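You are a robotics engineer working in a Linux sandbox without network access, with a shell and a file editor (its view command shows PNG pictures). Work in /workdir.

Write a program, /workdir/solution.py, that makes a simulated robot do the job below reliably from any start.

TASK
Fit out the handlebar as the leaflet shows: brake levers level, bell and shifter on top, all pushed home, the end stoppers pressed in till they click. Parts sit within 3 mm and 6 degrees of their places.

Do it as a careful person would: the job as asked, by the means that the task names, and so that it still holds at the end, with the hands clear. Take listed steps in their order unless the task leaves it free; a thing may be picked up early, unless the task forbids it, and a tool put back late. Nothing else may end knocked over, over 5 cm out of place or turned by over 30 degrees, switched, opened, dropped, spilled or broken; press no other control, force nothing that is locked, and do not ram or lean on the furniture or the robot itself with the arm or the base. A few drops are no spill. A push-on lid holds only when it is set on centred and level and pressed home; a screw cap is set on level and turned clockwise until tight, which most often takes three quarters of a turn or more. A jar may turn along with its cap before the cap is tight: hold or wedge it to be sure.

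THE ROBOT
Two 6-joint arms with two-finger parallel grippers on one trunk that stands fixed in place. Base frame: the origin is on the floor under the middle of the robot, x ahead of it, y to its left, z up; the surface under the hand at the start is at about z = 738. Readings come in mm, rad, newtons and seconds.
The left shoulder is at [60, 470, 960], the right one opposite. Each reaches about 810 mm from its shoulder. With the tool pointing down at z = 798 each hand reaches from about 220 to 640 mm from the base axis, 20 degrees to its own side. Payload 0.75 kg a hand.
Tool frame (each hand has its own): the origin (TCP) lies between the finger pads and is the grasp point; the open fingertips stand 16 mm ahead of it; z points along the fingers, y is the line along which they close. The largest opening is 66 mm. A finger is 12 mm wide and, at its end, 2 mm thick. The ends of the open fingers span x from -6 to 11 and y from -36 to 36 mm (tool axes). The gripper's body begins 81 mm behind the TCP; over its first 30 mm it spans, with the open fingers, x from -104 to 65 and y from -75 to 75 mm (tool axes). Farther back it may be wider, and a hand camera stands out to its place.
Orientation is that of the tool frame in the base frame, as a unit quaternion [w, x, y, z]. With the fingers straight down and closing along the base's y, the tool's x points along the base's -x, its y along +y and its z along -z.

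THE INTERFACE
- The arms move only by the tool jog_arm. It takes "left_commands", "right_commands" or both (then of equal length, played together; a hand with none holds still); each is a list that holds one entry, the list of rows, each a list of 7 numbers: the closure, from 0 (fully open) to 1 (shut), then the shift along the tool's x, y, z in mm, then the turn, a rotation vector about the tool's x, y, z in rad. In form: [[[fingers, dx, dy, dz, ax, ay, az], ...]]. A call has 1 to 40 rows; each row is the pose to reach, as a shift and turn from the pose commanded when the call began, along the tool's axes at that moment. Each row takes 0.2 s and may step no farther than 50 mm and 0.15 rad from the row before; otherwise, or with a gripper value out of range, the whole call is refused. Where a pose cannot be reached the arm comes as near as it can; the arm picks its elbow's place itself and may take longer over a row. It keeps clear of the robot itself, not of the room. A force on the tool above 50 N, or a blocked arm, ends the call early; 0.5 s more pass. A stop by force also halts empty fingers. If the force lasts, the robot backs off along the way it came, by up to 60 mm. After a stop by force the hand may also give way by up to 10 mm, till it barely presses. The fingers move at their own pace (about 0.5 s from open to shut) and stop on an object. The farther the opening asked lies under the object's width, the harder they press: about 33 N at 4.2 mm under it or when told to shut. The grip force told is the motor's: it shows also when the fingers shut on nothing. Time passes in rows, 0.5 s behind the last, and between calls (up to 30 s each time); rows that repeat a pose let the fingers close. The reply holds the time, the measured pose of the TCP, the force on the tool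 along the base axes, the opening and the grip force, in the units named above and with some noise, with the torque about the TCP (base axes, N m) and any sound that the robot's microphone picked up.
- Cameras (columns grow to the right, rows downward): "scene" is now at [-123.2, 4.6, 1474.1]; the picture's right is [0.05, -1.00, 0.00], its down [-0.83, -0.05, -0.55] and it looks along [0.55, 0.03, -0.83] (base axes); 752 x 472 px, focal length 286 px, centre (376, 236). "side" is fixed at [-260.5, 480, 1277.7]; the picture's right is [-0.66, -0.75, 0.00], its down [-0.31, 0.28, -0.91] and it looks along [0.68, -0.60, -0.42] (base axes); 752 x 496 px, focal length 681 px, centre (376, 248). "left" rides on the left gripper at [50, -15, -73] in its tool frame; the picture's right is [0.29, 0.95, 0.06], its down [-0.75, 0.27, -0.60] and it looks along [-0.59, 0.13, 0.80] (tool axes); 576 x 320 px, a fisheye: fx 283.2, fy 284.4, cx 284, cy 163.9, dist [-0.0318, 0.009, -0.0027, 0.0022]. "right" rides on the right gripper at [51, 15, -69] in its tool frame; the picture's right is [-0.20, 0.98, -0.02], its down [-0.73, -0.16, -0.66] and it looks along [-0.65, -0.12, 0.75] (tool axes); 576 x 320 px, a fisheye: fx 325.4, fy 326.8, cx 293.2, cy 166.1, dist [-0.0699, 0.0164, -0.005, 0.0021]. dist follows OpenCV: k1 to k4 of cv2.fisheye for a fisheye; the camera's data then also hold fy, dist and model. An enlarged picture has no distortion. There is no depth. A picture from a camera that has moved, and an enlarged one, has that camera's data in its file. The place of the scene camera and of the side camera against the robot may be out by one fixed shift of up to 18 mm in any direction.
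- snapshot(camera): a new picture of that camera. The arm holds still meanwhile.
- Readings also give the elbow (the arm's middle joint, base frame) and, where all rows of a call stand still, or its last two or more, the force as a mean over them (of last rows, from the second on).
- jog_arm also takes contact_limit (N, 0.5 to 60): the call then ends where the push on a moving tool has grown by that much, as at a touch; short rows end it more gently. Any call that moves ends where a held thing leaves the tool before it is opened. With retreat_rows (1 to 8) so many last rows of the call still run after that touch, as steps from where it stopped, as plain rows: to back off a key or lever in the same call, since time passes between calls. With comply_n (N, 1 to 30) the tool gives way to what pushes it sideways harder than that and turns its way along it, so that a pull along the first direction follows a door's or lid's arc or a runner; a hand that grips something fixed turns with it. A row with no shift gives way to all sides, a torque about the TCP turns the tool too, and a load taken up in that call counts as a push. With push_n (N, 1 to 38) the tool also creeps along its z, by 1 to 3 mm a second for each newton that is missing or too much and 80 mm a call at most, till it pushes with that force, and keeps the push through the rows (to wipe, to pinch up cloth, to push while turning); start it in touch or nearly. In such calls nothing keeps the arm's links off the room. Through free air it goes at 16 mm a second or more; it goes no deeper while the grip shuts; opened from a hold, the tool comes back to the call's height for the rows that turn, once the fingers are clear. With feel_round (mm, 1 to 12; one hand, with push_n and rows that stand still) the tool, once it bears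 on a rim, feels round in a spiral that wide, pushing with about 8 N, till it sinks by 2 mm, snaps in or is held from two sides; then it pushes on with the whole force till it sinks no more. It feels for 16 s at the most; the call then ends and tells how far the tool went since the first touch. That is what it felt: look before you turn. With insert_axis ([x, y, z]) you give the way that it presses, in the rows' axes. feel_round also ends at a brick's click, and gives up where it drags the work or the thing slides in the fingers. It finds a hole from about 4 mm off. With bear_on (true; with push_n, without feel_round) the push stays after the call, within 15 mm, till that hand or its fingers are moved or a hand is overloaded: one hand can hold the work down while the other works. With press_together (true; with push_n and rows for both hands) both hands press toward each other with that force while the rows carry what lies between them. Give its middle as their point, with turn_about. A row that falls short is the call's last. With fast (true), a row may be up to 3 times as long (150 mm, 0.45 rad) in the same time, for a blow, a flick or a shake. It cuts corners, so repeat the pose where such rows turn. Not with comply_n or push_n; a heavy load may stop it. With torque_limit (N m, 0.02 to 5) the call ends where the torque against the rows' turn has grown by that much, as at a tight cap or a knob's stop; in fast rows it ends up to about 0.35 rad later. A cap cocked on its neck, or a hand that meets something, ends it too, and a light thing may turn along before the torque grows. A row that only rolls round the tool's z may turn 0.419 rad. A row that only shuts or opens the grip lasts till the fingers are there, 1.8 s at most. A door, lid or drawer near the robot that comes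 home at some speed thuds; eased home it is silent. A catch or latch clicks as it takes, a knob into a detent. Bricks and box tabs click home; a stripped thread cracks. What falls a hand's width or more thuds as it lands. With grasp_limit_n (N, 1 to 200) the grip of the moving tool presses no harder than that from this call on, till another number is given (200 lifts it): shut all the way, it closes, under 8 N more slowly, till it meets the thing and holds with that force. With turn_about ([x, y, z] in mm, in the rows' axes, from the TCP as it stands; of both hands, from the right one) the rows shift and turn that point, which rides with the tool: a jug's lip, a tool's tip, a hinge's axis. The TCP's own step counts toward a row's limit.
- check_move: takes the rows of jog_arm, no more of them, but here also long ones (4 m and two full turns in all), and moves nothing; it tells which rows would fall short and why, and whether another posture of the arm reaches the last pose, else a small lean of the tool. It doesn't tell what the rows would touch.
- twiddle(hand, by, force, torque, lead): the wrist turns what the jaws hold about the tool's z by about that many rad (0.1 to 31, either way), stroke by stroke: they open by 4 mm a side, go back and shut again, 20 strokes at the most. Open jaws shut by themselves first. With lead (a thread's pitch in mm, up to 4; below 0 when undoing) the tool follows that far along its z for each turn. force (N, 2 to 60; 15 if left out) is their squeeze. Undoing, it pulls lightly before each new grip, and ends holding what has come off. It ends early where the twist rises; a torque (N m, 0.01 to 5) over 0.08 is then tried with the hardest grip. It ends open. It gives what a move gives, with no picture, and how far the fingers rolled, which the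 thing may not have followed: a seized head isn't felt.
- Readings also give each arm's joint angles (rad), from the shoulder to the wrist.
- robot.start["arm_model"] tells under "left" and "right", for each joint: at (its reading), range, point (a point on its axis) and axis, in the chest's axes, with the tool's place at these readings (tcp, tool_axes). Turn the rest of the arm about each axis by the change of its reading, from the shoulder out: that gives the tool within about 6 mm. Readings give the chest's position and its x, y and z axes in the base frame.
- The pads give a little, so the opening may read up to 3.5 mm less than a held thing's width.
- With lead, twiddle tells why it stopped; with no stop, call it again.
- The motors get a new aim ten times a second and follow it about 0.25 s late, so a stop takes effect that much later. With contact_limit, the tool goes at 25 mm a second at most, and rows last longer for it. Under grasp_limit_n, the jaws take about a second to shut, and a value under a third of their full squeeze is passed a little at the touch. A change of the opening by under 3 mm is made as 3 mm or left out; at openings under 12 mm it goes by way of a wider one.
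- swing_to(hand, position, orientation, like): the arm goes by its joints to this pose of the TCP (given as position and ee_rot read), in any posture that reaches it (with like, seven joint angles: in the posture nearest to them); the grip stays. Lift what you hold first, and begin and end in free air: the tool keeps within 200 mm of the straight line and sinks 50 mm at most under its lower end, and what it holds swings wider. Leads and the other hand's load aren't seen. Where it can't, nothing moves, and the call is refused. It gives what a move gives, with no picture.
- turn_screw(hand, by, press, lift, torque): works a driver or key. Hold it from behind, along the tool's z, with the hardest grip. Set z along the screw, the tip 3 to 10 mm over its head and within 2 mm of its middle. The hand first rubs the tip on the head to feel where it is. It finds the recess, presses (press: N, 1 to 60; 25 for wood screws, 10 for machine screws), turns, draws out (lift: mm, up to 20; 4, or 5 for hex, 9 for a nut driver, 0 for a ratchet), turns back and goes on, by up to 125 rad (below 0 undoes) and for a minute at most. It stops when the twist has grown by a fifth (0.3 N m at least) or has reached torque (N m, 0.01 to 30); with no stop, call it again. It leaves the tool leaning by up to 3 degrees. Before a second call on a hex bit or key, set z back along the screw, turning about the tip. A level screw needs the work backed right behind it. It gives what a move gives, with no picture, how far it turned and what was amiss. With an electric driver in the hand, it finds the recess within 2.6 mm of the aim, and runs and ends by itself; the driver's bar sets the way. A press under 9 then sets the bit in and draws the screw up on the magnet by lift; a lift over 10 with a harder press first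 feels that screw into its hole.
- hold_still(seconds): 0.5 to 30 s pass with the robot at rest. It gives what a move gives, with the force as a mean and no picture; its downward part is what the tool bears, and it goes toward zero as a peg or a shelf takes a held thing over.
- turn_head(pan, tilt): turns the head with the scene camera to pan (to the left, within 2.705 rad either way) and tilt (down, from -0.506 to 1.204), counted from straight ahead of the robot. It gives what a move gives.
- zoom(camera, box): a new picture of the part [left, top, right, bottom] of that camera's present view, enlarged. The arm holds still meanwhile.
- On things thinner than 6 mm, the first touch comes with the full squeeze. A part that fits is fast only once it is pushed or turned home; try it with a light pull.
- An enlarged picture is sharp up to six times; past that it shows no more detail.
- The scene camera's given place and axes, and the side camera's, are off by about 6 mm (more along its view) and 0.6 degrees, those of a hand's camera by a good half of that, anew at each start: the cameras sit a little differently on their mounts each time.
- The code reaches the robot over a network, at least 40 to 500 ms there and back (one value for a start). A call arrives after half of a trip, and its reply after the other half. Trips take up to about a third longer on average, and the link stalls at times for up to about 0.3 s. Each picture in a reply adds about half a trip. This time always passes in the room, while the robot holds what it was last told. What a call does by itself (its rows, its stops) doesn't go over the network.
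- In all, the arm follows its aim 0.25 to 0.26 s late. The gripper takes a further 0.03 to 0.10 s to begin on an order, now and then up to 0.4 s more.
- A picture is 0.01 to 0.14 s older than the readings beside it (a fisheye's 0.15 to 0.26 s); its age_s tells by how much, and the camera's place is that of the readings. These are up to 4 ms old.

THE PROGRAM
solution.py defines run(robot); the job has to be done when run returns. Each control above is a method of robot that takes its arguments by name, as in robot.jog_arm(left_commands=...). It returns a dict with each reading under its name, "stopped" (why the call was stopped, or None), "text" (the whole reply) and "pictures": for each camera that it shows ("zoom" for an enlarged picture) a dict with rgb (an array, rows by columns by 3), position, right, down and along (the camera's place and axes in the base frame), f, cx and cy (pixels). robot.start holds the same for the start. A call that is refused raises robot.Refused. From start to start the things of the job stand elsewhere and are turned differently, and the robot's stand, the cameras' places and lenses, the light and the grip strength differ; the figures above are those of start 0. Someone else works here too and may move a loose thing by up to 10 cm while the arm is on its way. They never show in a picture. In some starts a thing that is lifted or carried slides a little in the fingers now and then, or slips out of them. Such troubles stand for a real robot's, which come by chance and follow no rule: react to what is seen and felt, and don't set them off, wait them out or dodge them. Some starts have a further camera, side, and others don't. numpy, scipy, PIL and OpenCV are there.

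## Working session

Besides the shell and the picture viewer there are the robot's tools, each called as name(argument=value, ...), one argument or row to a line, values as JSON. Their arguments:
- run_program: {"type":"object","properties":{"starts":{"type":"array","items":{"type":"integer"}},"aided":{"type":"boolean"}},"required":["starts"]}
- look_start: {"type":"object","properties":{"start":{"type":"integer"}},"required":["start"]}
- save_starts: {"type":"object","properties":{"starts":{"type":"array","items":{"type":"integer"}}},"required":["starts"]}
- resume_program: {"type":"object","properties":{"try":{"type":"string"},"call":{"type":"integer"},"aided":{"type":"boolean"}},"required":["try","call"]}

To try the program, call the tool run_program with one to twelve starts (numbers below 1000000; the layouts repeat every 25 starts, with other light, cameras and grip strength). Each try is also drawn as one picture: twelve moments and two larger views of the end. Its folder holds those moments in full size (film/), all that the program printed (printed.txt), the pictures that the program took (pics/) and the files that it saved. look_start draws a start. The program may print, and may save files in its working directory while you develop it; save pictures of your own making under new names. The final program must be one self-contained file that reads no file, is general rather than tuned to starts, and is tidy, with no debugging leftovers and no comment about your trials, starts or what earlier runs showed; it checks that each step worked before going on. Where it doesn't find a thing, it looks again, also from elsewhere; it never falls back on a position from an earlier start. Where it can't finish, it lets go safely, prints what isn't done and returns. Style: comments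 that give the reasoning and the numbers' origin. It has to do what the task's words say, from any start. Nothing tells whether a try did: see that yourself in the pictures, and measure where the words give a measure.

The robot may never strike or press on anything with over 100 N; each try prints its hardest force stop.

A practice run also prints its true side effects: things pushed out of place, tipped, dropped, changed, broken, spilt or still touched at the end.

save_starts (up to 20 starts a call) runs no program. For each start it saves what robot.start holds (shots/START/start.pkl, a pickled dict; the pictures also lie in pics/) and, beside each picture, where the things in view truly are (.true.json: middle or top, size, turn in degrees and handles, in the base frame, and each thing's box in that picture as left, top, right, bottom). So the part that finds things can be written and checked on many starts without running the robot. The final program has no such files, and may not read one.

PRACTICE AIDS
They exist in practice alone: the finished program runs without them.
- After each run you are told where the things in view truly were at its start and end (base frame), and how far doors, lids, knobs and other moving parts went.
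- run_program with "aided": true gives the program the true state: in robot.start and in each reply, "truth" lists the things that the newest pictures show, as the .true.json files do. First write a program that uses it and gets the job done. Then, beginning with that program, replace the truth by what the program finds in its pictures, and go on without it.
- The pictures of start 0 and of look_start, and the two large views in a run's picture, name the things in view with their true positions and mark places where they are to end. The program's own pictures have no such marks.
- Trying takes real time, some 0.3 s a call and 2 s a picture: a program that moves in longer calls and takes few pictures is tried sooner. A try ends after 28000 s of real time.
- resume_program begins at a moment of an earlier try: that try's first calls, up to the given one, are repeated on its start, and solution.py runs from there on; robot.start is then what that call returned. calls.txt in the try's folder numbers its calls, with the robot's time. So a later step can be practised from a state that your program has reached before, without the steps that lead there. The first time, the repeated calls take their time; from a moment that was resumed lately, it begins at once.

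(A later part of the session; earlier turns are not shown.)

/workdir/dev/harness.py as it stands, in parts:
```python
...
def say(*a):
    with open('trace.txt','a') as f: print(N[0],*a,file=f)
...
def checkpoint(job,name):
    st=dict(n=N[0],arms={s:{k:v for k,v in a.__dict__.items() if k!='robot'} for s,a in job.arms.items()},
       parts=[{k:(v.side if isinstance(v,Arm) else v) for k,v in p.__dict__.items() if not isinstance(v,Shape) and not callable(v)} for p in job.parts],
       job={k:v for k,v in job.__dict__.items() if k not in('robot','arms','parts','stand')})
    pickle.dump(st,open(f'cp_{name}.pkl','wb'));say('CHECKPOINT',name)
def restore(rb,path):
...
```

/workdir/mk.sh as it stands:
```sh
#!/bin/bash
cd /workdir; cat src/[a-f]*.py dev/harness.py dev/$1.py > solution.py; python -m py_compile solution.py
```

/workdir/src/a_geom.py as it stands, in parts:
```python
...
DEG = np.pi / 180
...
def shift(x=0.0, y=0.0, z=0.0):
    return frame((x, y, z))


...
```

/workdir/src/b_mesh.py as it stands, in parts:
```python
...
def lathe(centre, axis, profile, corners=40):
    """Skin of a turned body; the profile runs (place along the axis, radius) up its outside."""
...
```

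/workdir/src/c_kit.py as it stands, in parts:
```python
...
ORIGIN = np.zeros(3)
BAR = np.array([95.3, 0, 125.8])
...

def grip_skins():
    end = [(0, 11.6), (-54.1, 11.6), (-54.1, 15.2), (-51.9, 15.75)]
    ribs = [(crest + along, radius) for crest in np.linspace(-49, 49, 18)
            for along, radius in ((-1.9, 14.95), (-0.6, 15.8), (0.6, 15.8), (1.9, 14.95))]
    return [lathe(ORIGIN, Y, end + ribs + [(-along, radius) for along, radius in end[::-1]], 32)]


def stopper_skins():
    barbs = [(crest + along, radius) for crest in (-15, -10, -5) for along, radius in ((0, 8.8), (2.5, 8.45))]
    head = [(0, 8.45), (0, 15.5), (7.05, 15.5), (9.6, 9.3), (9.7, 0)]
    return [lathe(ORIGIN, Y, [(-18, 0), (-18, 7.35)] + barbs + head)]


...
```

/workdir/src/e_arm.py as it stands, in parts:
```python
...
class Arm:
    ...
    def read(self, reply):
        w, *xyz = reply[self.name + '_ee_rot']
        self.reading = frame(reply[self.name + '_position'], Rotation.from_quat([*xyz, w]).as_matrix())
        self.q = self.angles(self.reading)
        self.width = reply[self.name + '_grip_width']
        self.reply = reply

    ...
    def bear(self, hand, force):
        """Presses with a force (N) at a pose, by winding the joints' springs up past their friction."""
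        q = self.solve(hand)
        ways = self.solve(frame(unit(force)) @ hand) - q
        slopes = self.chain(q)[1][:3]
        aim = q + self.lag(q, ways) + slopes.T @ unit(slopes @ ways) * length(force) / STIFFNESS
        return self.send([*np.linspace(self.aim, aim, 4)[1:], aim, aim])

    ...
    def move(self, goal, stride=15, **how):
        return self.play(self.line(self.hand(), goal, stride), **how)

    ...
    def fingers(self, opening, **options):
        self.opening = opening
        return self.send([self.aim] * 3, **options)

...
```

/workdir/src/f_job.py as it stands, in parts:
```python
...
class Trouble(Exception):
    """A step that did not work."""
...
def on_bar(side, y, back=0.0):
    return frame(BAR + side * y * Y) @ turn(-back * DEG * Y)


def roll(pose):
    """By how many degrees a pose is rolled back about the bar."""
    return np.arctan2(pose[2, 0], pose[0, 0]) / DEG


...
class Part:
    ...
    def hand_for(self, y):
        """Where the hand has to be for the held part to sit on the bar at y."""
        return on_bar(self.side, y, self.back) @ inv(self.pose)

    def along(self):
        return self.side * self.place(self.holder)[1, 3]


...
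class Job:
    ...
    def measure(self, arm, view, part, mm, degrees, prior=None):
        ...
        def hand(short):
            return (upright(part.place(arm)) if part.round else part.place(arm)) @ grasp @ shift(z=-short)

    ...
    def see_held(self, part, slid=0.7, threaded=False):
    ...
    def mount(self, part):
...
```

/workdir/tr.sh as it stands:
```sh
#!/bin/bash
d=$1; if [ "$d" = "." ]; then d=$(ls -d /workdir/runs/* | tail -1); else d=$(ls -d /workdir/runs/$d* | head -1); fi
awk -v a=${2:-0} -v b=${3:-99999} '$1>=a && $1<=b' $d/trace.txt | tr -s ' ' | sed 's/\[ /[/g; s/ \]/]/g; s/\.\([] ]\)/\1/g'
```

```bash
cd /workdir && cat src/f_job.py; cat dev/t5.py; cat dev/harness.py; cat t.sh
```

```text
# ---------------------------------------------------------------- the job

class Trouble(Exception):
    """A step that did not work."""


def sided(pose, side):
    """A pose on the left half, or its mirror image for side -1."""
    mirror = np.diag([1, side, 1, 1])
    return mirror @ pose @ mirror


def leaning(back, out=0.0, spin=0.0):
    """A left hand that points down with its camera outboard, spun, then leant outboard and back."""
    down = frame(axes=np.transpose([Y, X, -Z]))
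    return turn(-back * DEG * Y) @ turn(-out * DEG * X) @ turn(spin * DEG * Z) @ down


def on_bar(side, y, back=0.0):
    return frame(BAR + side * y * Y) @ turn(-back * DEG * Y)


def roll(pose):
    """By how many degrees a pose is rolled back about the bar."""
    return np.arctan2(pose[2, 0], pose[0, 0]) / DEG


def upright(pose):
    """The same pose of a round part, rolled about its axis till its z points up."""
    across = unit(np.cross(pose[:3, 1], Z))
    return frame(pose[:3, 3], np.transpose([across, pose[:3, 1], np.cross(across, pose[:3, 1])]))


class Part:
    """A part of the kit: pose is in the board's frame, the hand's or, once it is mounted, the stand's."""

    def __init__(self, kind, side, skins, rack, front, home, grasps, opening):
        self.kind, self.side = kind, side
        self.name = f"{'left' if side > 0 else 'right'} {kind}"
        self.skins = skins if side > 0 else mirrored(skins)
        self.shape = Shape(self.skins)
        self.pose = sided(rack, side)
        self.front, self.home, self.opening = front, home, opening
        self.grasps = [sided(grasp, side) for grasp in grasps]
        self.round = kind in ('collar', 'grip', 'stopper')
        self.latches = kind not in ('collar', 'grip')
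        self.holder, self.mounted, self.back = None, False, 0

    def place(self, arm):
        """The pose in the stand's frame, as far as that arm knows it."""
        if self.holder:
            return self.holder.hand() @ self.pose
        return self.pose if self.mounted else arm.board() @ self.pose

    def hand_for(self, y):
        """Where the hand has to be for the held part to sit on the bar at y."""
        return on_bar(self.side, y, self.back) @ inv(self.pose)

    def along(self):
        return self.side * self.place(self.holder)[1, 3]


def leaflet_order():
    def over_top(height):
        return [shift(z=height) @ turn(-spin * DEG * Z) @ leaning(back, 0, 90) @ shift(z=4)
                for spin, back in ((0, 30), (0, 40), (15, 40), (15, 48), (15, 55))]

    def across(y, depth, *leans):
        return [shift(y=y) @ leaning(back, out) @ shift(z=depth) for back, out in leans]

    lever = (lever_skins(), frame((-36.7, 165.6, 30.3), rot(np.radians([18.5, 22.5, 0]))), 9, 94,
             across(0, 4, (50, 0), (50, 10), (50, -8), (50, 20)), 38)
    bell = (bell_skins(), shift(-45, 70, 21.7), 8, 111, over_top(25), 62)
    shifter = (shifter_skins(), shift(-45, 70, 21.7), 8, 111, over_top(27), 50)
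    collar = ([ring(9.85)], shift(-120, 120, 26.6), 5, 124, across(8, 8, (0, 31), (-10, 31)), 46)
    grip = (grip_skins(), shift(-120, 225, 26.6), 54, 183, across(-10, 8, (0, 10), (0, 0)), 48)
    stopper = (stopper_skins(), shift(-120, 50, 26.5), 18, BAR_END, across(9, 7, (0, 25), (-10, 25)), 46)
    return [Part(kind, side, *figures) for kind, figures, sides in (
        ('lever', lever, (1, -1)), ('bell', bell, (1,)), ('shifter', shifter, (-1,)),
        ('collar', collar, (1, -1)), ('grip', grip, (1, -1)), ('stopper', stopper, (1, -1))) for side in sides]


class Job:
    def __init__(self, robot):
        self.robot = robot
        self.arms = {1: Arm(robot, 'left', 1), -1: Arm(robot, 'right', -1)}
        self.parts = leaflet_order()
        self.stand = STAND

    def screens(self, arm, but=None):
        back = inv(arm.camera())
        things = [(part.shape, back @ part.place(arm)) for part in self.parts if part is not but and not part.mounted]
        return arm.finger_screens() + things + ([(self.stand, back)] if but else [])

    def look(self, arm, target, mm=0.7):
        """Takes a picture and finds in it the stand, which may have slid by about mm."""
        view = arm.view(target, 0.58)
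        if not arm.learn_place(view, self.stand, self.screens(arm), (mm, 8)):
            raise Trouble('the handlebar is not to be seen')
        return view

    def measure(self, arm, view, part, mm, degrees, prior=None):
        back, place = inv(arm.camera()), part.place(arm)
        scatter = scatter_of(mm, np.ones(3) * degrees * [1, 0.01 if part.round else 1, 1])
        found = best_fit(view, part.shape, back @ (place if prior is None else prior), scatter,
                         self.screens(arm, part))
        if found.score > POOR_FIT:
            part.pose = part.pose @ inv(back @ place) @ found.pose
        return found.score > POOR_FIT

    def survey(self):
        for side, arm in self.arms.items():
            arm.swing(sided(shift(350, 420, 1080) @ leaning(0), side))
        self.robot.turn_head(pan=0, tilt=0.87)
        picture = self.robot.zoom(camera='scene', box=[126, 79, 626, 393])['pictures']['zoom']
        camera, view = picture_pose(picture), View(picture)
        guesses = [shift(430, y, z) @ turn(yaw * DEG * Z)
                   for y in (-100, 100) for z in (690, 715, 740) for yaw in range(-24, 25, 3)]
        found = max((fit(view, STAND_AND_BOARD, inv(camera) @ guess, scatter_of(20, (1, 1, 3)))
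                     for guess in sweep(View(picture, 160 / picture['f']), camera, STAND_AND_BOARD, guesses, 105)),
                    key=lambda f: f.score)
        if found.score < 0.5:
            raise Trouble('the handlebar is not to be seen')
        kit = camera @ scaled(found.pose, 0.96)
        for side, arm in self.arms.items():
            arm.kit = frame(kit[:3, 3], rot(rotvec(kit) * Z))

    def calibrate(self, arm):
        for k, pose in enumerate((shift(-20, 300, 250) @ leaning(0), shift(-90, 110, 200) @ leaning(15, 0, 80),
                                  shift(-60, 300, 150) @ leaning(40, -10), shift(-100, 250, 120) @ leaning(0))):
            arm.travel(sided(pose, arm.side))
            view = arm.view(arm.hand()[:3, 3], 0.7)
            arm.learn_place(view, STAND_AND_BOARD, self.screens(arm))
            if k in (1, 3):
                arm.learn_bracket(view)
        self.park(arm)

    def plan(self, arm, part):
        """The grasp, and for a round part its roll on the bar, that leave the joints the most room."""
        def ease(choice):
            grasp, back = choice
            places = [on_bar(part.side, y, back) for y in np.linspace(BAR_END + part.front + 20, part.home, 4)]
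            return min(arm.ease(place @ grasp) for place in places + [part.place(arm)])

        backs = (0, 10, 20, -10, 30, 40, 50) if part.round and part.name != 'left collar' else (0,)
        grasp, part.back = max(((grasp, back) for grasp in part.grasps for back in backs), key=ease)
        return grasp

    def park(self, arm):
        here = arm.hand()
        arm.travel(shift(z=max(0, 190 - here[2, 3])) @ here, sided(shift(-30, 260, 200) @ leaning(5), arm.side))

    def pick(self, part):
        arm = self.arms[part.side]
        grasp = self.plan(arm, part)

        def hand(short):
            return (upright(part.place(arm)) if part.round else part.place(arm)) @ grasp @ shift(z=-short)

        def see(mm, degrees):
            if not self.measure(arm, arm.view(part.place(arm)[:3, 3], 0.58), part, mm, degrees):
                raise Trouble('not seen')

        arm.opening = part.opening
        arm.travel(shift(z=70) @ hand(45), hand(45))
        see((10, 15, 1.5), (2, 2, 9))
        arm.move(hand(16), 8)
        see(2, 2)
        arm.settle(hand(15), 2)
        arm.move(hand(0), 4, free=False)
        if arm.miss(hand(0)) > 1.3:
            arm.move(hand(0), free=False)
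        arm.fingers(0)
        part.pose, part.holder = inv(arm.hand()) @ hand(0) @ inv(grasp), arm
        arm.move(shift(z=45) @ arm.hand(), 9, free=False)
        see(2, 4)

    def see_held(self, part, slid=0.7, threaded=False):
        arm = part.holder
        if arm.width < 20:
            raise Trouble('it slipped out')
        view = self.look(arm, part.place(arm)[:3, 3], slid)
        if threaded:
            seen = self.measure(arm, view, part, (0.4, 2, 0.4), (1.5, 3, 1.5),
                                on_bar(part.side, part.along(), roll(part.place(arm))))
        else:
            seen = self.measure(arm, view, part, 1.5, 3)
        if not seen:
            raise Trouble('it is not seen in the hand')

    def offer(self, part):
        arm, mouth = part.holder, BAR_END + part.front
        here = arm.hand()
        arm.travel(shift(z=140 - here[2, 3]) @ here, shift(-90, 0, 15) @ part.hand_for(mouth + 45),
                   part.hand_for(mouth + 30))
        self.see_held(part, 3)
        arm.move(part.hand_for(mouth + 10), 4)
        self.see_held(part)
        arm.move(part.hand_for(mouth + 3), 2)
        arm.settle(part.hand_for(mouth + 3), 1.2)

    def wiggle(self, part, radius):
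        """Circles the part about the bar's axis while it bears lightly on whatever stops it."""
        arm, ahead = part.holder, part.hand_for(part.along() - 6)
        turns = np.arange(1, 25) / 8
        offsets = [rot(2 * np.pi * t * Y) @ (radius * min(t / 1.5, 1, 2 * (3 - t)) * X) for t in turns]
        arm.play([arm.solve(frame(offset) @ ahead) for offset in offsets], free=False)

    def slide(self, part, y, stride):
        for radius in (0, 1.3, 2, 3):
            if radius:
                self.wiggle(part, radius)
            part.holder.move(part.hand_for(y), stride, free=False)
            if part.along() < y + 3.5:
                return
            self.see_held(part)
        raise Trouble('it sticks')

    def thread(self, part):
        y = BAR_END + part.front - 8
        self.slide(part, y, 1.5)
        for advance in (12, 30, 40, 40, 40):
            if y > part.home + 10:
                y = max(y - advance, part.home + 5)
                self.slide(part, y, 4)
                self.see_held(part, threaded=True)

    def hold_bar(self, arm):
        hand = max((on_bar(arm.side, 200, back) @ sided(leaning(0, 10), arm.side) for back in (10, 20, 0, 30, 40)),
                   key=arm.ease)
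        arm.opening = 50
        arm.travel(hand @ shift(z=-75), hand @ shift(z=-30))
        self.look(arm, BAR + arm.side * 150 * Y, 3)
        arm.move(hand @ shift(z=7), 6)
        arm.settle(hand @ shift(z=7), 1.5)
        arm.fingers(0)

    def push_home(self, part):
        arm, helper, inward = part.holder, self.arms[-part.side], -part.side * Y
        if not part.latches:
            for newtons in (3, 5, 0):
                arm.bear(part.hand_for(part.along()), newtons * inward)
            return
        hold = helper.hand()
        for newtons in (2, 4, 6, 8, 10, 12, 15, 18, 21, 24, 27, 30, 33):
            if newtons > 6:
                helper.bear(hold, -(newtons - 4) * inward)
            arm.bear(part.hand_for(part.along()), newtons * inward)
            if not part.round:
                self.see_held(part, threaded=True)
            if arm.heard + helper.heard:
                break
        for newtons in range(newtons // 8 * 8, -1, -8):
            arm.bear(arm.hand(), newtons * inward)
            helper.bear(helper.hand(), -max(newtons - 4, 0) * inward)

    def let_go(self, arm, opening):
        arm.fingers(opening)
        arm.move(arm.hand() @ shift(z=-45), 9, free=False)

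    def mount(self, part):
        arm, helper = self.arms[part.side], self.arms[-part.side]
        if part.latches:
            self.hold_bar(helper)
        self.pick(part)
        self.offer(part)
        arm.heard, helper.heard = [], []
        self.thread(part)
        self.push_home(part)
        place = on_bar(part.side, part.home, roll(part.place(arm)))
        part.pose, part.holder = inv(arm.board()) @ place, None
        self.let_go(arm, part.opening)
        if part.latches:
            self.let_go(helper, 50)
            self.park(helper)
        self.measure(arm, self.look(arm, place[:3, 3], 2), part, (0.4, 2, 0.4), (1, 3, 1), place)
        part.pose, part.mounted = part.place(arm), True
        self.rebuild()
        self.park(arm)

    def rebuild(self):
        self.stand = Shape(stand_skins() + [apply(shift(z=-0.3) @ on_bar(part.side, part.home, roll(part.pose)), skin)
                                            for part in self.parts if part.mounted for skin in part.skins])
def main(rb):
    job=Job(rb);job.survey()
    for a in job.arms.values():
        job.calibrate(a)
    checkpoint(job,'cal')
    try:
        for p in job.parts:
            job.mount(p);checkpoint(job,p.name.replace(' ','_'))
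    except Trouble as t: print(N[0],p.name,t);say('TROUBLE',p.name,t)

import pickle, os, sys, time, json, copy
np.set_printoptions(suppress=True,linewidth=200,precision=1)
LOG=[];FITS=[];N=[0]
class Rec:
    def __init__(s,robot):
        s.r=robot; s.start=robot.start; s.Refused=robot.Refused; s.truth=robot.start.get('truth')
    def __getattr__(s,n):
        f=getattr(s.r,n)
        def g(**k):
            N[0]+=1;r=f(**k)
            for p in r.get('pictures',{}).values(): p['n']=N[0]
            LOG.append((N[0],n,k,{a:b for a,b in r.items() if a!='pictures'}))
            if r.get('truth') and n in('zoom','snapshot'): s.truth=r['truth']
            extra=[l for l in r['text'].split('\n') if not l.startswith(('left_','right_','clock','chest','head','left joints','right joints')) and 'times; it has' not in l]
            if extra or r['stopped']: say('TEXT',n,r['stopped'],extra)
            return r
        return g
def say(*a):
    with open('trace.txt','a') as f: print(N[0],*a,file=f)
_bf=best_fit
def best_fit(view,shape,prior,scatter,screens=()):
    t=time.process_time();f=_bf(view,shape,prior,scatter,screens)
    o=Outline(view,shape,f.pose,screens,4)
    FITS.append((view.picture.get('n'),o.pixels.astype(np.float32),f.score,len(shape.points),f.pose,prior,scatter))
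    d=unstep(inv(prior)@f.pose)
    say('  fit',SHAPES.get(len(shape.points),'stand' if len(shape.points)>1500 else '?'),'%.2f n%d'%(f.score,f.count),d[:3],d[3:]/DEG,'chi %.1f'%np.sqrt(d@inv(scatter)@d),'sd',np.sqrt(np.diag(f.scatter))*np.r_[1,1,1,57,57,57],'%.1fs'%(time.process_time()-t))
    return f
SHAPES={len(p.shape.points):p.kind for p in leaflet_order()};SHAPES[len(STAND.points)]='stand';SHAPES[len(STAND_AND_BOARD.points)]='kit'
_pl=Arm.play
def _play(self,path,*a,**k):
    r=_pl(self,path,*a,**k);g=self.hand(path[-1]);h=self.hand()
    say(self.name[0],sys._getframe(1).f_code.co_name,'at',h[:3,3],'err',(h-g)[:3,3],rotvec(h@inv(g))/DEG,'P',np.round(self.push()),'w',self.width,'q',np.round(self.q/DEG).astype(int))
    return r
Arm.play=_play
_be=Arm.bear
def _bear(self,g,force):
    r=_be(self,g,force);h=self.hand()
    say(self.name[0],'bear',force,'at',h[:3,3],'err',(h-g)[:3,3],rotvec(h@inv(g))/DEG,'P',np.round(self.push()),'F',np.round(self.reply[self.name+'_wrist_force']),'w',self.width)
    return r
Arm.bear=_bear
JOB=[None];_ji=Job.__init__
def _init(self,rb): _ji(self,rb);JOB[0]=self
Job.__init__=_init
def checkpoint(job,name):
    st=dict(n=N[0],arms={s:{k:v for k,v in a.__dict__.items() if k!='robot'} for s,a in job.arms.items()},
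       parts=[{k:(v.side if isinstance(v,Arm) else v) for k,v in p.__dict__.items() if not isinstance(v,Shape) and not callable(v)} for p in job.parts],
       job={k:v for k,v in job.__dict__.items() if k not in('robot','arms','parts','stand')})
    pickle.dump(st,open(f'cp_{name}.pkl','wb'));say('CHECKPOINT',name)
def restore(rb,path):
    st=pickle.load(open(path,'rb'));N[0]=st['n'];now=rb.start
    rb.start=pickle.load(open('/workdir/shots/0/start.pkl','rb'));job=Job(rb);rb.start=now
    job.__dict__.update(st['job'])
    for s,a in job.arms.items(): a.__dict__.update(st['arms'][s])
    for p,d in zip(job.parts,st['parts']):
        p.pose=d['pose'];p.holder=job.arms.get(d['holder'])
        for k in d:
            if k not in('pose','holder','front','home','kind','name','round','grasps','opening','skins'): setattr(p,k,d[k])
    job.rebuild()
    return job
def where(part,t=''):
    p=part.place(JOB[0].arms[part.side])
    say('PART',part.name,t,p[:3,3]-BAR,'axis',p[[0,2],1]/DEG,'roll %.1f'%(np.arctan2(-p[2,0],p[0,0])/DEG))
_me=Job.measure
def _measure(self,arm,view,part,*a,**k):
    r=_me(self,arm,view,part,*a,**k);where(part,truly(part,arm));return r
Job.measure=_measure
def truly(part,arm):
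    tr=JOB[0].robot.truth
    if not tr: return ''
    c=apply(arm.kit@step(arm.errors[KIT]),arm.errors[SIZE]*apply(inv(arm.board())@part.place(arm),part.shape.middle))
    t=[t for t in tr if t['name'].endswith(part.kind)]
    if not t: return ''
    t=min(t,key=lambda t:length(np.array(t['centre'])-c));h=np.diff(t['foot_top_z'])[0]
    return '(true %s%s)'%(np.array(t['centre']).astype(int),'' if part.round else ' |roll| %.1f'%((h-t['size'][1]-abs(t['tilt']-90)*DEG*t['size'][2])/t['size'][0]/DEG))
def run(robot):
    rb=Rec(robot)
    try: main(rb)
    finally: pickle.dump((LOG,FITS),open('log.pkl','wb'))
#!/bin/bash
/workdir/tr.sh $1 $2 $3 | sed 's/ sd \[.*//; s/ q \[.*//; s/ F \[[^]]*\]//' | cut -c1-140
```

```bash
cd /workdir && grep CHECKPOINT runs/016_start18/trace.txt; ./t.sh runs/016_start18 160 196 2>/dev/null | head -70; cat tr.sh
```

```text
22 CHECKPOINT cal
84 CHECKPOINT left_lever
138 CHECKPOINT right_lever
#!/bin/bash
d=$1; if [ "$d" = "." ]; then d=$(ls -d /workdir/runs/* | tail -1); else d=$(ls -d /workdir/runs/$d* | head -1); fi
awk -v a=${2:-0} -v b=${3:-99999} '$1>=a && $1<=b' $d/trace.txt | tr -s ' ' | sed 's/\[ /[/g; s/ \]/]/g; s/\.\([] ]\)/\1/g'
```

```bash
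cd /workdir && ./t.sh 016_start18 160 200 | head -80
```

```text
160 l move at [96.2 240.1 148.9] err [0.8 1.1 0.1] [0.1 0.1 0.1] P [0 -1 -0] w 40.0
161 l move at [96.5 228.5 149] err [1.1 1.4 0.2] [0 0.1 0.1] P [-1 -1 1] w 40.0
162 fit stand 0.73 n91 [0.2 -0.2 0.4] [-0 0 0] chi 0.6
162 fit bell 0.66 n99 [-0.3 0 0] [-0.1 1.8 0.2] chi 1.0
162 PART left bell (true [510 359 884] |roll| 1.1) [-0.3 228 0] axis [-0.2 -0.1] roll 1.9
163 l move at [96.1 198.1 148.4] err [0.1 1.2 -0.4] [0.1 0.2 0.3] P [2 -2 -1] w 40.0
164 fit stand 0.73 n122 [0.3 -0.5 -0] [0 0 0.2] chi 0.7
164 fit bell 0.65 n97 [-0.2 -0 -0.4] [0 0.9 -0.1] chi 1.1
164 PART left bell (true [516 331 883] |roll| 1.1) [-0.2 197.8 -0.4] axis [0.1 0] roll 1.1
165 l move at [96.6 157.7 149.1] err [0.6 0.7 0.3] [0.1 0.1 0.1] P [-1 -0 3] w 40.0
166 fit stand 0.72 n202 [0.2 -0.1 -0] [0.1 0.1 0] chi 0.9
166 fit bell 0.69 n105 [-0.1 0 0.2] [0.1 1.3 0] chi 0.6
166 PART left bell (true [525 293 884] |roll| 0.3) [-0.1 157.3 0.2] axis [-0 0.1] roll 1.3
167 l move at [96.3 117.1 148.5] err [0.6 0.1 -0.6] [-0 0.3 -0.3] P [-5 3 13] w 40.0
168 fit stand 0.75 n195 [-0.5 0.3 0.2] [-0 0 -0.2] chi 1.0
168 fit bell 0.67 n103 [-0.2 -0 -0.4] [0.2 1 -0.2] chi 1.3
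168 PART left bell (true [533 256 883] |roll| 1.1) [-0.2 116.5 -0.4] axis [0.2 0.2] roll 1.4
169 l bear [-0 -2 -0] at [96.3 113.1 149] err [0.2 -4 0.2] [0 0.2 0] P [5 -4 -3] w 40.0
170 fit stand 0.77 n191 [-0.1 -0.1 0.1] [-0 -0 0] chi 0.6
170 fit bell 0.68 n105 [0 0.1 0.2] [0.2 0.7 0.2] chi 0.5
170 PART left bell (true [534 252 884] |roll| 1.1) [0 112.5 0.2] axis [-0.2 0.2] roll 1.0
171 l bear [-0 -4 -0] at [97.6 112.5 148.8] err [1.5 -0.6 0] [0.3 0.4 0.1] P [3 -6 4] w 40.0
172 fit stand 0.77 n192 [-0.1 -0 0] [0 -0 -0.1] chi 0.6
172 fit bell 0.65 n104 [0.1 0.3 -0.1] [0.8 2.6 0.3] chi 1.1
172 PART left bell (true [535 252 884] |roll| 2.5) [0.1 112.5 -0.1] axis [-0.3 0.8] roll 3.0
173 l bear [-0 -6 -0] at [102.9 111.8 148.3] err [6.7 -1.2 -0.6] [0.1 -0.1 0.2] P [-1 -7 -1] w 40.0
174 fit stand 0.72 n194 [0.5 -0.6 0.3] [-0.1 -0 0.1] chi 1.4
174 fit bell 0.47 n80 [0.1 0.8 -0.1] [1.8 3.1 -0.9] chi 1.7
174 PART left bell (true [537 252 884] |roll| 11.8) [0.1 112.3 -0.1] axis [1 1.7] roll 3.0
175 r bear [0 4 0] at [99.6 -200.1 120.8] err [0.5 -0.4 -0.2] [-0.2 0 -0.1] P [-0 4 -0] w 20.5
176 l bear [-0 -8 -0] at [106.1 111.6 147.5] err [4.7 -1.2 -1.1] [0.4 0.1 -0.3] P [-3 -7 6] w 40.0
177 fit stand 0.73 n181 [-0.3 0.3 0] [0 0 -0.1] chi 0.6
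177 fit bell 0.45 n81 [0.4 0.9 -0.6] [2.7 1.8 -2.3] chi 3.0
177 PART left bell (true [539 252 884] |roll| 17.7) [0.4 112.1 -0.6] axis [2.3 2.7] roll 1.9
178 r bear [0 6 0] at [99.6 -200.1 120.9] err [0.5 -0.4 -0.1] [-0.2 0 -0] P [-0 6 -0] w 20.5
179 l bear [-0 -10 -0] at [107.9 111.4 147] err [2.6 -1.6 -1.3] [0.7 0.4 -0.2] P [3 -12 9] w 39.7
180 fit stand 0.70 n162 [0.3 -0.4 0] [-0 0 0.1] chi 0.7
180 fit bell 0.37 n65 [0.5 0.5 -0.6] [1.9 2.2 -0.8] chi 2.5
180 PART left bell (true [540 252 884] |roll| 19.4) [2.2 111.1 -1.2] axis [0.3 0.7] roll 0.4
180 TROUBLE left bell it is not seen in the hand
```

```bash
cd /workdir && python - <<'E'
import re
p='src/c_kit.py';s=open(p).read()
a=s.index("def grip_skins");b=s.index("def stopper_skins")
s=s[:a]+'''def grip_skins():
    half = [(0, 11.6), (-54.1, 11.6), (-54.1, 15.2), (-51.9, 15.6), (-17, 15.6)]
    return [lathe(ORIGIN, Y, half + [(-along, radius) for along, radius in half[::-1]])]


'''+s[b:]
open(p,'w').write(s)
p='src/f_job.py';s=open(p).read()
s=s.replace('''        return self.side * self.place(self.holder)[1, 3]
''','''        return self.side * self.place(self.holder)[1, 3]

    def threaded(self):
        """The held part's pose once the bar has drawn it onto its axis, pivoting between the fingers."""
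        place, pinch = self.place(self.holder), self.holder.hand()[:3, 3]
        was, now = (pinch - place[:3, 3]) * [1, 0, 1], (pinch - BAR) * [1, 0, 1]
        return on_bar(self.side, self.along(), roll(place) + np.cross(now, was)[1] / (was @ now + 40) / DEG)
''')
s=s.replace('''            seen = self.measure(arm, view, part, (0.4, 2, 0.4), (1.5, 3, 1.5),
                                on_bar(part.side, part.along(), roll(part.place(arm))))
''','''            seen = self.measure(arm, view, part, (0.4, 2, 0.4), (1.5, 5, 1.5), part.threaded())
''')
a=s.index("    def push_home");b=s.index("    def let_go")
s=s[:a]+'''    def askew(self, part):
        return 0 if part.round else abs(roll(part.threaded()))

    def square(self, part):
        """Sets the roll right on a short run inward, which leaves every joint's friction taken up that way."""
        for _ in range(3):
            if self.askew(part) > 1.8:
                part.holder.move(part.hand_for(part.home + 16), 4, free=False)
                part.holder.move(part.hand_for(part.home + 4), 3, free=False)
                self.see_held(part, threaded=True)

    def press(self, part, first):
        arm, helper, inward = part.holder, self.arms[-part.side], -part.side * Y
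        start, hold = arm.hand(), helper.hand()
        for newtons in (2, *range(first, 34, 3)):
            if newtons > 6:
                helper.bear(hold, -(newtons - 4) * inward)
            arm.bear(shift(y=(arm.hand() - start)[1, 3]) @ start, newtons * inward)
            if arm.heard + helper.heard:
                break
            if newtons > 6:
                self.see_held(part, threaded=True)
            if self.askew(part) > 3.5:
                break
        for easing in range(newtons // 8 * 8, -1, -8):
            arm.bear(arm.hand(), easing * inward)
            helper.bear(helper.hand(), -max(easing - 4, 0) * inward)
        return newtons

    def push_home(self, part):
        arm, helper, inward = part.holder, self.arms[-part.side], -part.side * Y
        if not part.latches:
            for newtons in (3, 5, 0):
                arm.bear(part.hand_for(part.along()), newtons * inward)
            return
        newtons = 5
        for _ in range(4):
            self.square(part)
            newtons = self.press(part, min(max(newtons, 5), 11))
            if arm.heard + helper.heard:
                return
        raise Trouble('it does not click home')

'''+s[b:]
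open(p,'w').write(s)
E
cat > dev/t6.py <<'E'
def main(rb):
    cp=open('/workdir/dev/cp.txt').read().split()
    clock=rb.start['clock']
    job=restore(rb,min(cp,key=lambda c:abs(max(a['reply']['clock'] for a in pickle.load(open(c,'rb'))['arms'].values())-clock)))
    try:
        for p in job.parts:
            if not p.mounted: job.mount(p);checkpoint(job,p.name.replace(' ','_'))
    except Trouble as t: print(N[0],p.name,t);say('TROUBLE',p.name,t)
E
echo /workdir/runs/016_start9/cp_right_grip.pkl /workdir/runs/016_start18/cp_right_lever.pkl > dev/cp.txt; ./mk.sh t6
```

```text
(no output)
```

resume_program(
  try="016_start9",
  call=361,
  aided=true,
)

```text
start 9: the program ran to its end; ended at 782 s after 69 calls; force stops 0; side effects: none; picture: runs/017_start9/film.png
truly, at the start (base frame, mm): grip collar middle [327.0, 131.0, 784.0], turned 4.0 degrees; handlebar grip middle [320.0, 234.0, 784.0], turned -176.0 degrees; grip collar middle [343.0, -105.0, 784.0], turned 4.0 degrees; handlebar grip middle [350.0, -209.0, 784.0], turned -176.0 degrees; brake lever middle [431.0, 219.0, 788.0], turned 8.0 degrees; bicycle bell middle [400.0, 86.0, 790.0], turned 4.0 degrees; bar end stopper middle [332.0, 57.0, 784.0], turned 4.0 degrees; brake lever middle [458.0, -178.0, 788.0], turned 0.0 degrees; thumb shifter middle [402.0, -52.0, 785.0], turned 4.0 degrees; bar end stopper middle [338.0, -32.0, 784.0], turned 4.0 degrees; handlebar board middle [453.0, 21.0, 762.0], turned -86.0 degrees; handlebar stand middle [527.0, 26.0, 833.0], turned -86.0 degrees
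truly, at the end (base frame, mm): grip collar middle [539.0, 150.0, 881.0], turned 4.0 degrees; handlebar grip middle [535.0, 208.0, 881.0], turned -176.0 degrees; grip collar middle [557.0, -95.0, 881.0], turned 4.0 degrees; handlebar grip middle [562.0, -153.0, 881.0], turned -176.0 degrees; brake lever middle [567.0, 158.0, 882.0], turned 4.0 degrees; bicycle bell middle [536.0, 137.0, 893.0], turned 4.0 degrees; bar end stopper middle [531.0, 258.0, 882.0], turned 4.0 degrees; brake lever middle [586.0, -99.0, 882.0], turned 4.0 degrees; thumb shifter middle [545.0, -83.0, 888.0], turned 4.0 degrees; bar end stopper middle [565.0, -203.0, 882.0], turned 4.0 degrees; handlebar stand middle [529.0, 26.0, 833.0], turned -86.0 degrees; handlebar board middle [454.0, 21.0, 762.0], turned -86.0 degrees; rusty bearing middle [673.0, 242.0, 770.0], turned 94.0 degrees; yellow cycling jersey middle [586.0, -475.0, 781.0], its own corners (two of the hem, then the upper outer ends) [[615.0, -533.0, 748.0], [565.0, -486.0, 748.0], [590.0, -369.0, 748.0], [624.0, -448.0, 747.0]], the middle of its top edge [607.0, -458.0, 823.0], 17% lying open; scrap tray middle [681.0, 347.0, 759.0], turned -86.0 degrees; handlebar leaflet middle [819.0, -39.0, 875.0], turned -69.0 degrees
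```

```bash
cd /workdir && ./t.sh . 361 440 | grep -v "fit stand\|travel"; cat runs/017_start9/printed.txt
```

```text
364 r move at [98.4 -199 118.6] err [0.8 -0.2 -0.7] [0.2 -0.1 -0.2] P [-0 -0 2] w 50.6
367 fit stopper 0.77 n53 [-0.6 -2.1 -0.8] [0.1 0 -0.3] chi 0.6
367 PART left stopper (true [333 57 784]) [-217.2 48.2 -100.1] axis [0.3 0.1] roll 0.0
368 l move at [-120.2 60.5 33.7] err [0.2 -0.4 -0] [-0.1 -0 -0.2] P [1 -3 -2] w 47.7
369 fit stopper 0.75 n61 [0.7 -0.8 0.7] [-0.1 0 -0] chi 0.6
369 PART left stopper (true [333 57 784]) [-216.5 47.4 -99.5] axis [0.3 -0] roll 0.0
370 l move at [-122.8 52.8 20] err [-0.5 -0.6 -0.1] [0.1 -0 -0.2] P [1 -3 0] w 47.7
372 l move at [-122 52.7 66.3] err [0.4 0.4 1.1] [-0 -0.3 -0.2] P [-1 2 7] w 29.0
373 fit stopper 0.84 n70 [-0 -0.9 -0.1] [0.3 -0 0.4] chi 0.5
373 PART left stopper (true [333 57 829]) [-216.2 46.9 -53.5] axis [0.1 0.2] roll -0.3
375 fit stopper 0.80 n66 [-0.1 0.4 0.3] [-0.7 -0 0.1] chi 0.4
375 PART left stopper (true [527 305 881]) [-1.2 287.6 -0.7] axis [0.4 -0.4] roll 0.1
376 l move at [94.1 272 119.3] err [-0.1 0.1 -0.2] [0.2 -0.1 0.1] P [0 -1 1] w 29.0
377 fit stopper 0.81 n65 [-0 0.2 0.1] [-0.2 -0 0.1] chi 0.1
377 PART left stopper (true [529 285 881]) [-0.2 267 -0] axis [-0.3 0.1] roll -0.1
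378 l move at [94.8 265.5 119.3] err [0.6 0.8 -0.1] [0.1 0.1 0.2] P [-1 -1 1] w 29.0
379 l move at [94.2 256.3 119.7] err [0 2.6 0.3] [0.2 0 -0.1] P [1 -3 0] w 29.0
380 l bear [-0 -2 -0] at [93.8 253.9 119.9] err [-0.4 -2.4 0.2] [0 0 -0] P [0 -2 1] w 29.0
381 l bear [-0 -5 -0] at [93.9 249.4 119.9] err [-0.4 -4.4 0.2] [-0.2 -0 -0] P [-0 -3 0] w 29.0
382 r bear [0 4 0] at [99.1 -198.9 119.2] err [0.2 -0.1 0.2] [-0.2 0 0.1] P [1 5 -1] w 29.4
383 TEXT jog_arm None ['heard: snap']
383 l bear [-0 -8 -0] at [94.4 244.8 119.6] err [0.1 -4.6 -0.1] [-0.2 -0.1 0.1] P [-1 -6 1] w 29.0
384 l bear [-0 -8 -0] at [94.5 244.8 119.6] err [0.2 0 -0] [0.1 0.1 -0.1] P [1 -9 -1] w 29.0
385 r bear [0 4 0] at [99.2 -199 119] err [0.1 -0.1 -0.2] [0 -0 -0.1] P [-2 3 3] w 29.4
386 l bear [-0 -0 -0] at [94.4 245 119.6] err [-0.1 0.1 -0] [0.2 0 -0] P [0 -0 1] w 29.0
387 r bear [-0 -0 -0] at [98.6 -199.2 119.2] err [-0.7 -0.2 0.2] [-0.2 0.2 0.1] P [3 2 -3] w 29.4
389 l move at [101.3 264.2 159.4] err [-0.3 0.6 -0.5] [0.1 -0.1 -0.1] P [-1 2 7] w 46.1
391 r move at [83.8 -205.8 163.2] err [0.6 0.2 2.2] [0 -0.1 0] P [2 1 -5] w 50.6
393 fit stopper 0.92 n54 [0 0.1 -0.1] [-0.1 0 -0] chi 0.2
393 PART left stopper (true [531 258 882]) [0 238.5 -0.1] axis [0 -0.1] roll -0.1
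394 CHECKPOINT left_stopper
397 l move at [97.4 198.7 119.6] err [0.9 -0 0.6] [-0.3 -0.2 0.1] P [1 -1 -4] w 49.9
400 fit stopper 0.77 n48 [0.2 2.1 0.3] [-0.2 0 -0.2] chi 0.3
400 PART right stopper (true [339 -32 784]) [-216.5 -48 -99] axis [0.3 -0.2] roll -0.0
401 r move at [-121.3 -61.2 35.2] err [-0 -0.4 0.2] [0.2 0.1 0.2] P [2 4 -6] w 46.6
402 fit stopper 0.74 n53 [0.3 -0.5 1.2] [-0.4 -0 0.2] chi 0.7
402 PART right stopper (true [339 -32 784]) [-216.2 -48.5 -97.8] axis [0.1 -0.6] roll 0.0
403 r move at [-119.8 -55.2 21.7] err [1.1 -0.6 0] [0.1 -0.1 0.1] P [2 4 -8] w 46.6
405 r move at [-120.8 -53 67.7] err [0.1 0.6 1] [0.1 -0.1 0.2] P [-0 -1 2] w 29.0
406 fit stopper 0.84 n61 [0.1 1.2 -0.2] [0.1 0 0] chi 0.6
406 PART right stopper (true [339 -30 829]) [-216.1 -46.6 -52.1] axis [-0.2 -0.5] roll -0.0
408 fit stopper 0.85 n61 [0 0.1 -0.1] [-0.1 -0 -0.3] chi 0.2
408 PART right stopper (true [567 -250 881]) [-1.8 -287.2 -1] axis [0.1 -0.3] roll -10.0
409 r move at [97.4 -273.3 119.5] err [1.1 -0.4 -0.3] [-0.2 -0.1 0.1] P [1 1 0] w 29.0
410 fit stopper 0.77 n56 [0 0 -0] [-0.3 -0 -0.2] chi 0.1
410 PART right stopper (true [568 -230 881]) [0.9 -266.6 -0.4] axis [0.1 -0.5] roll -10.1
411 r move at [96.6 -266.2 121.3] err [0.3 -0.3 1.4] [-0.3 -0.1 -0] P [1 1 3] w 29.0
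412 r move at [95.7 -267.1 119.8] err [-0.7 -1.2 -0.1] [-0.3 -0.2 0.1] P [0 0 1] w 29.0
413 r move at [95.3 -265.4 119.4] err [-1 0.5 -0.5] [0.1 0.1 -0] P [-2 -1 4] w 29.0
414 r move at [95.9 -266.8 119.4] err [-0.5 -0.9 -0.5] [-0.2 -0.1 0.1] P [-2 -1 3] w 29.0
415 r move at [96.8 -254.3 120] err [0.5 0.6 0.1] [-0.3 0 0] P [1 1 1] w 29.0
416 r bear [0 2 0] at [96.3 -250.7 119.9] err [-0.5 3.5 -0.1] [0.1 0.1 0.1] P [1 1 -0] w 29.0
417 r bear [0 5 0] at [96.2 -246.4 120] err [-0.6 4.3 0] [0.2 0.1 0] P [0 4 -1] w 29.0
418 l bear [-0 -4 -0] at [96.8 198.3 118.7] err [0.1 -0.2 -0.1] [0 0 -0] P [-1 -4 2] w 29.6
419 TEXT jog_arm None ['heard: snap']
419 r bear [0 8 0] at [96.4 -244.8 119.8] err [-0.5 1.6 -0.2] [0 0.1 -0.3] P [-1 7 3] w 29.0
420 r bear [0 8 0] at [96.4 -244.8 119.8] err [-0 0 0] [0.1 0.1 -0.1] P [1 9 -2] w 29.0
421 l bear [-0 -4 -0] at [96.9 198.6 118.6] err [0.1 0.2 -0.1] [0.2 0 0] P [-1 -4 1] w 29.6
422 r bear [0 0 0] at [96.3 -244.9 119.8] err [-0.1 -0.1 -0] [-0.1 -0.1 -0.1] P [-2 -1 3] w 29.0
423 l bear [0 0 0] at [96.9 198.5 118.7] err [-0 -0.1 0.1] [-0 0 -0] P [0 -0 -0] w 29.6
425 r move at [89.3 -264.4 161.3] err [-0.1 -0.4 1.4] [0 0.2 -0.1] P [2 0 -1] w 46.1
427 l move at [89 206.7 163.3] err [0.1 0.6 1] [-0.1 -0.1 0.1] P [-3 3 9] w 49.6
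429 fit stopper 0.90 n49 [0.1 0.1 -0.1] [0.2 -0 0.1] chi 0.4
429 PART right stopper (true [565 -203 882]) [0.1 -238.3 -0.1] axis [-0.1 0.2] roll -9.8
430 CHECKPOINT right_stopper
```

View /workdir/runs/017_start9/film.png

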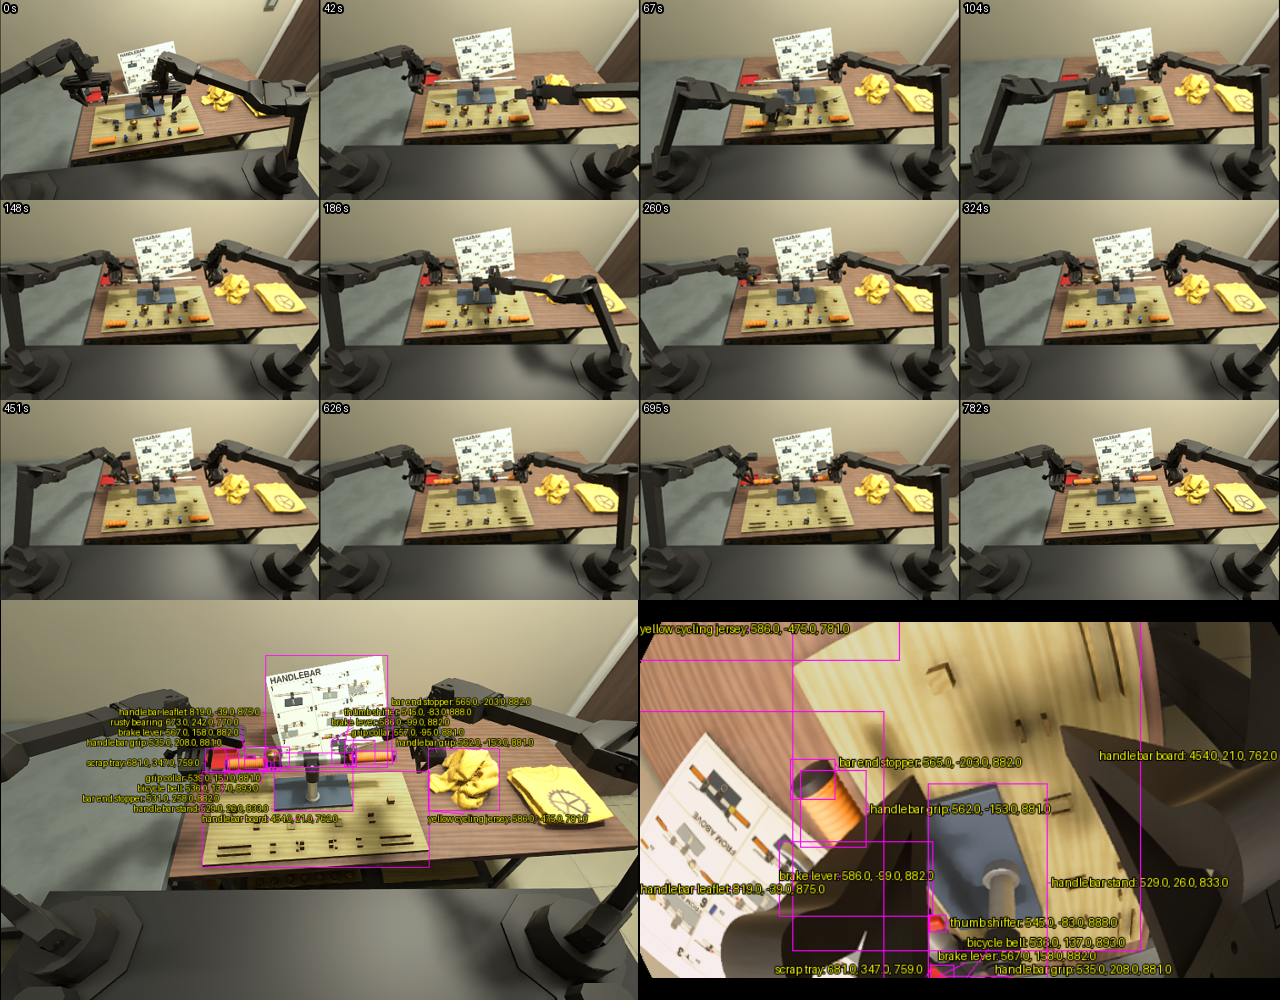

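```bash
cd /workdir && ./mk.sh t5 && nproc
```

```text
2
```

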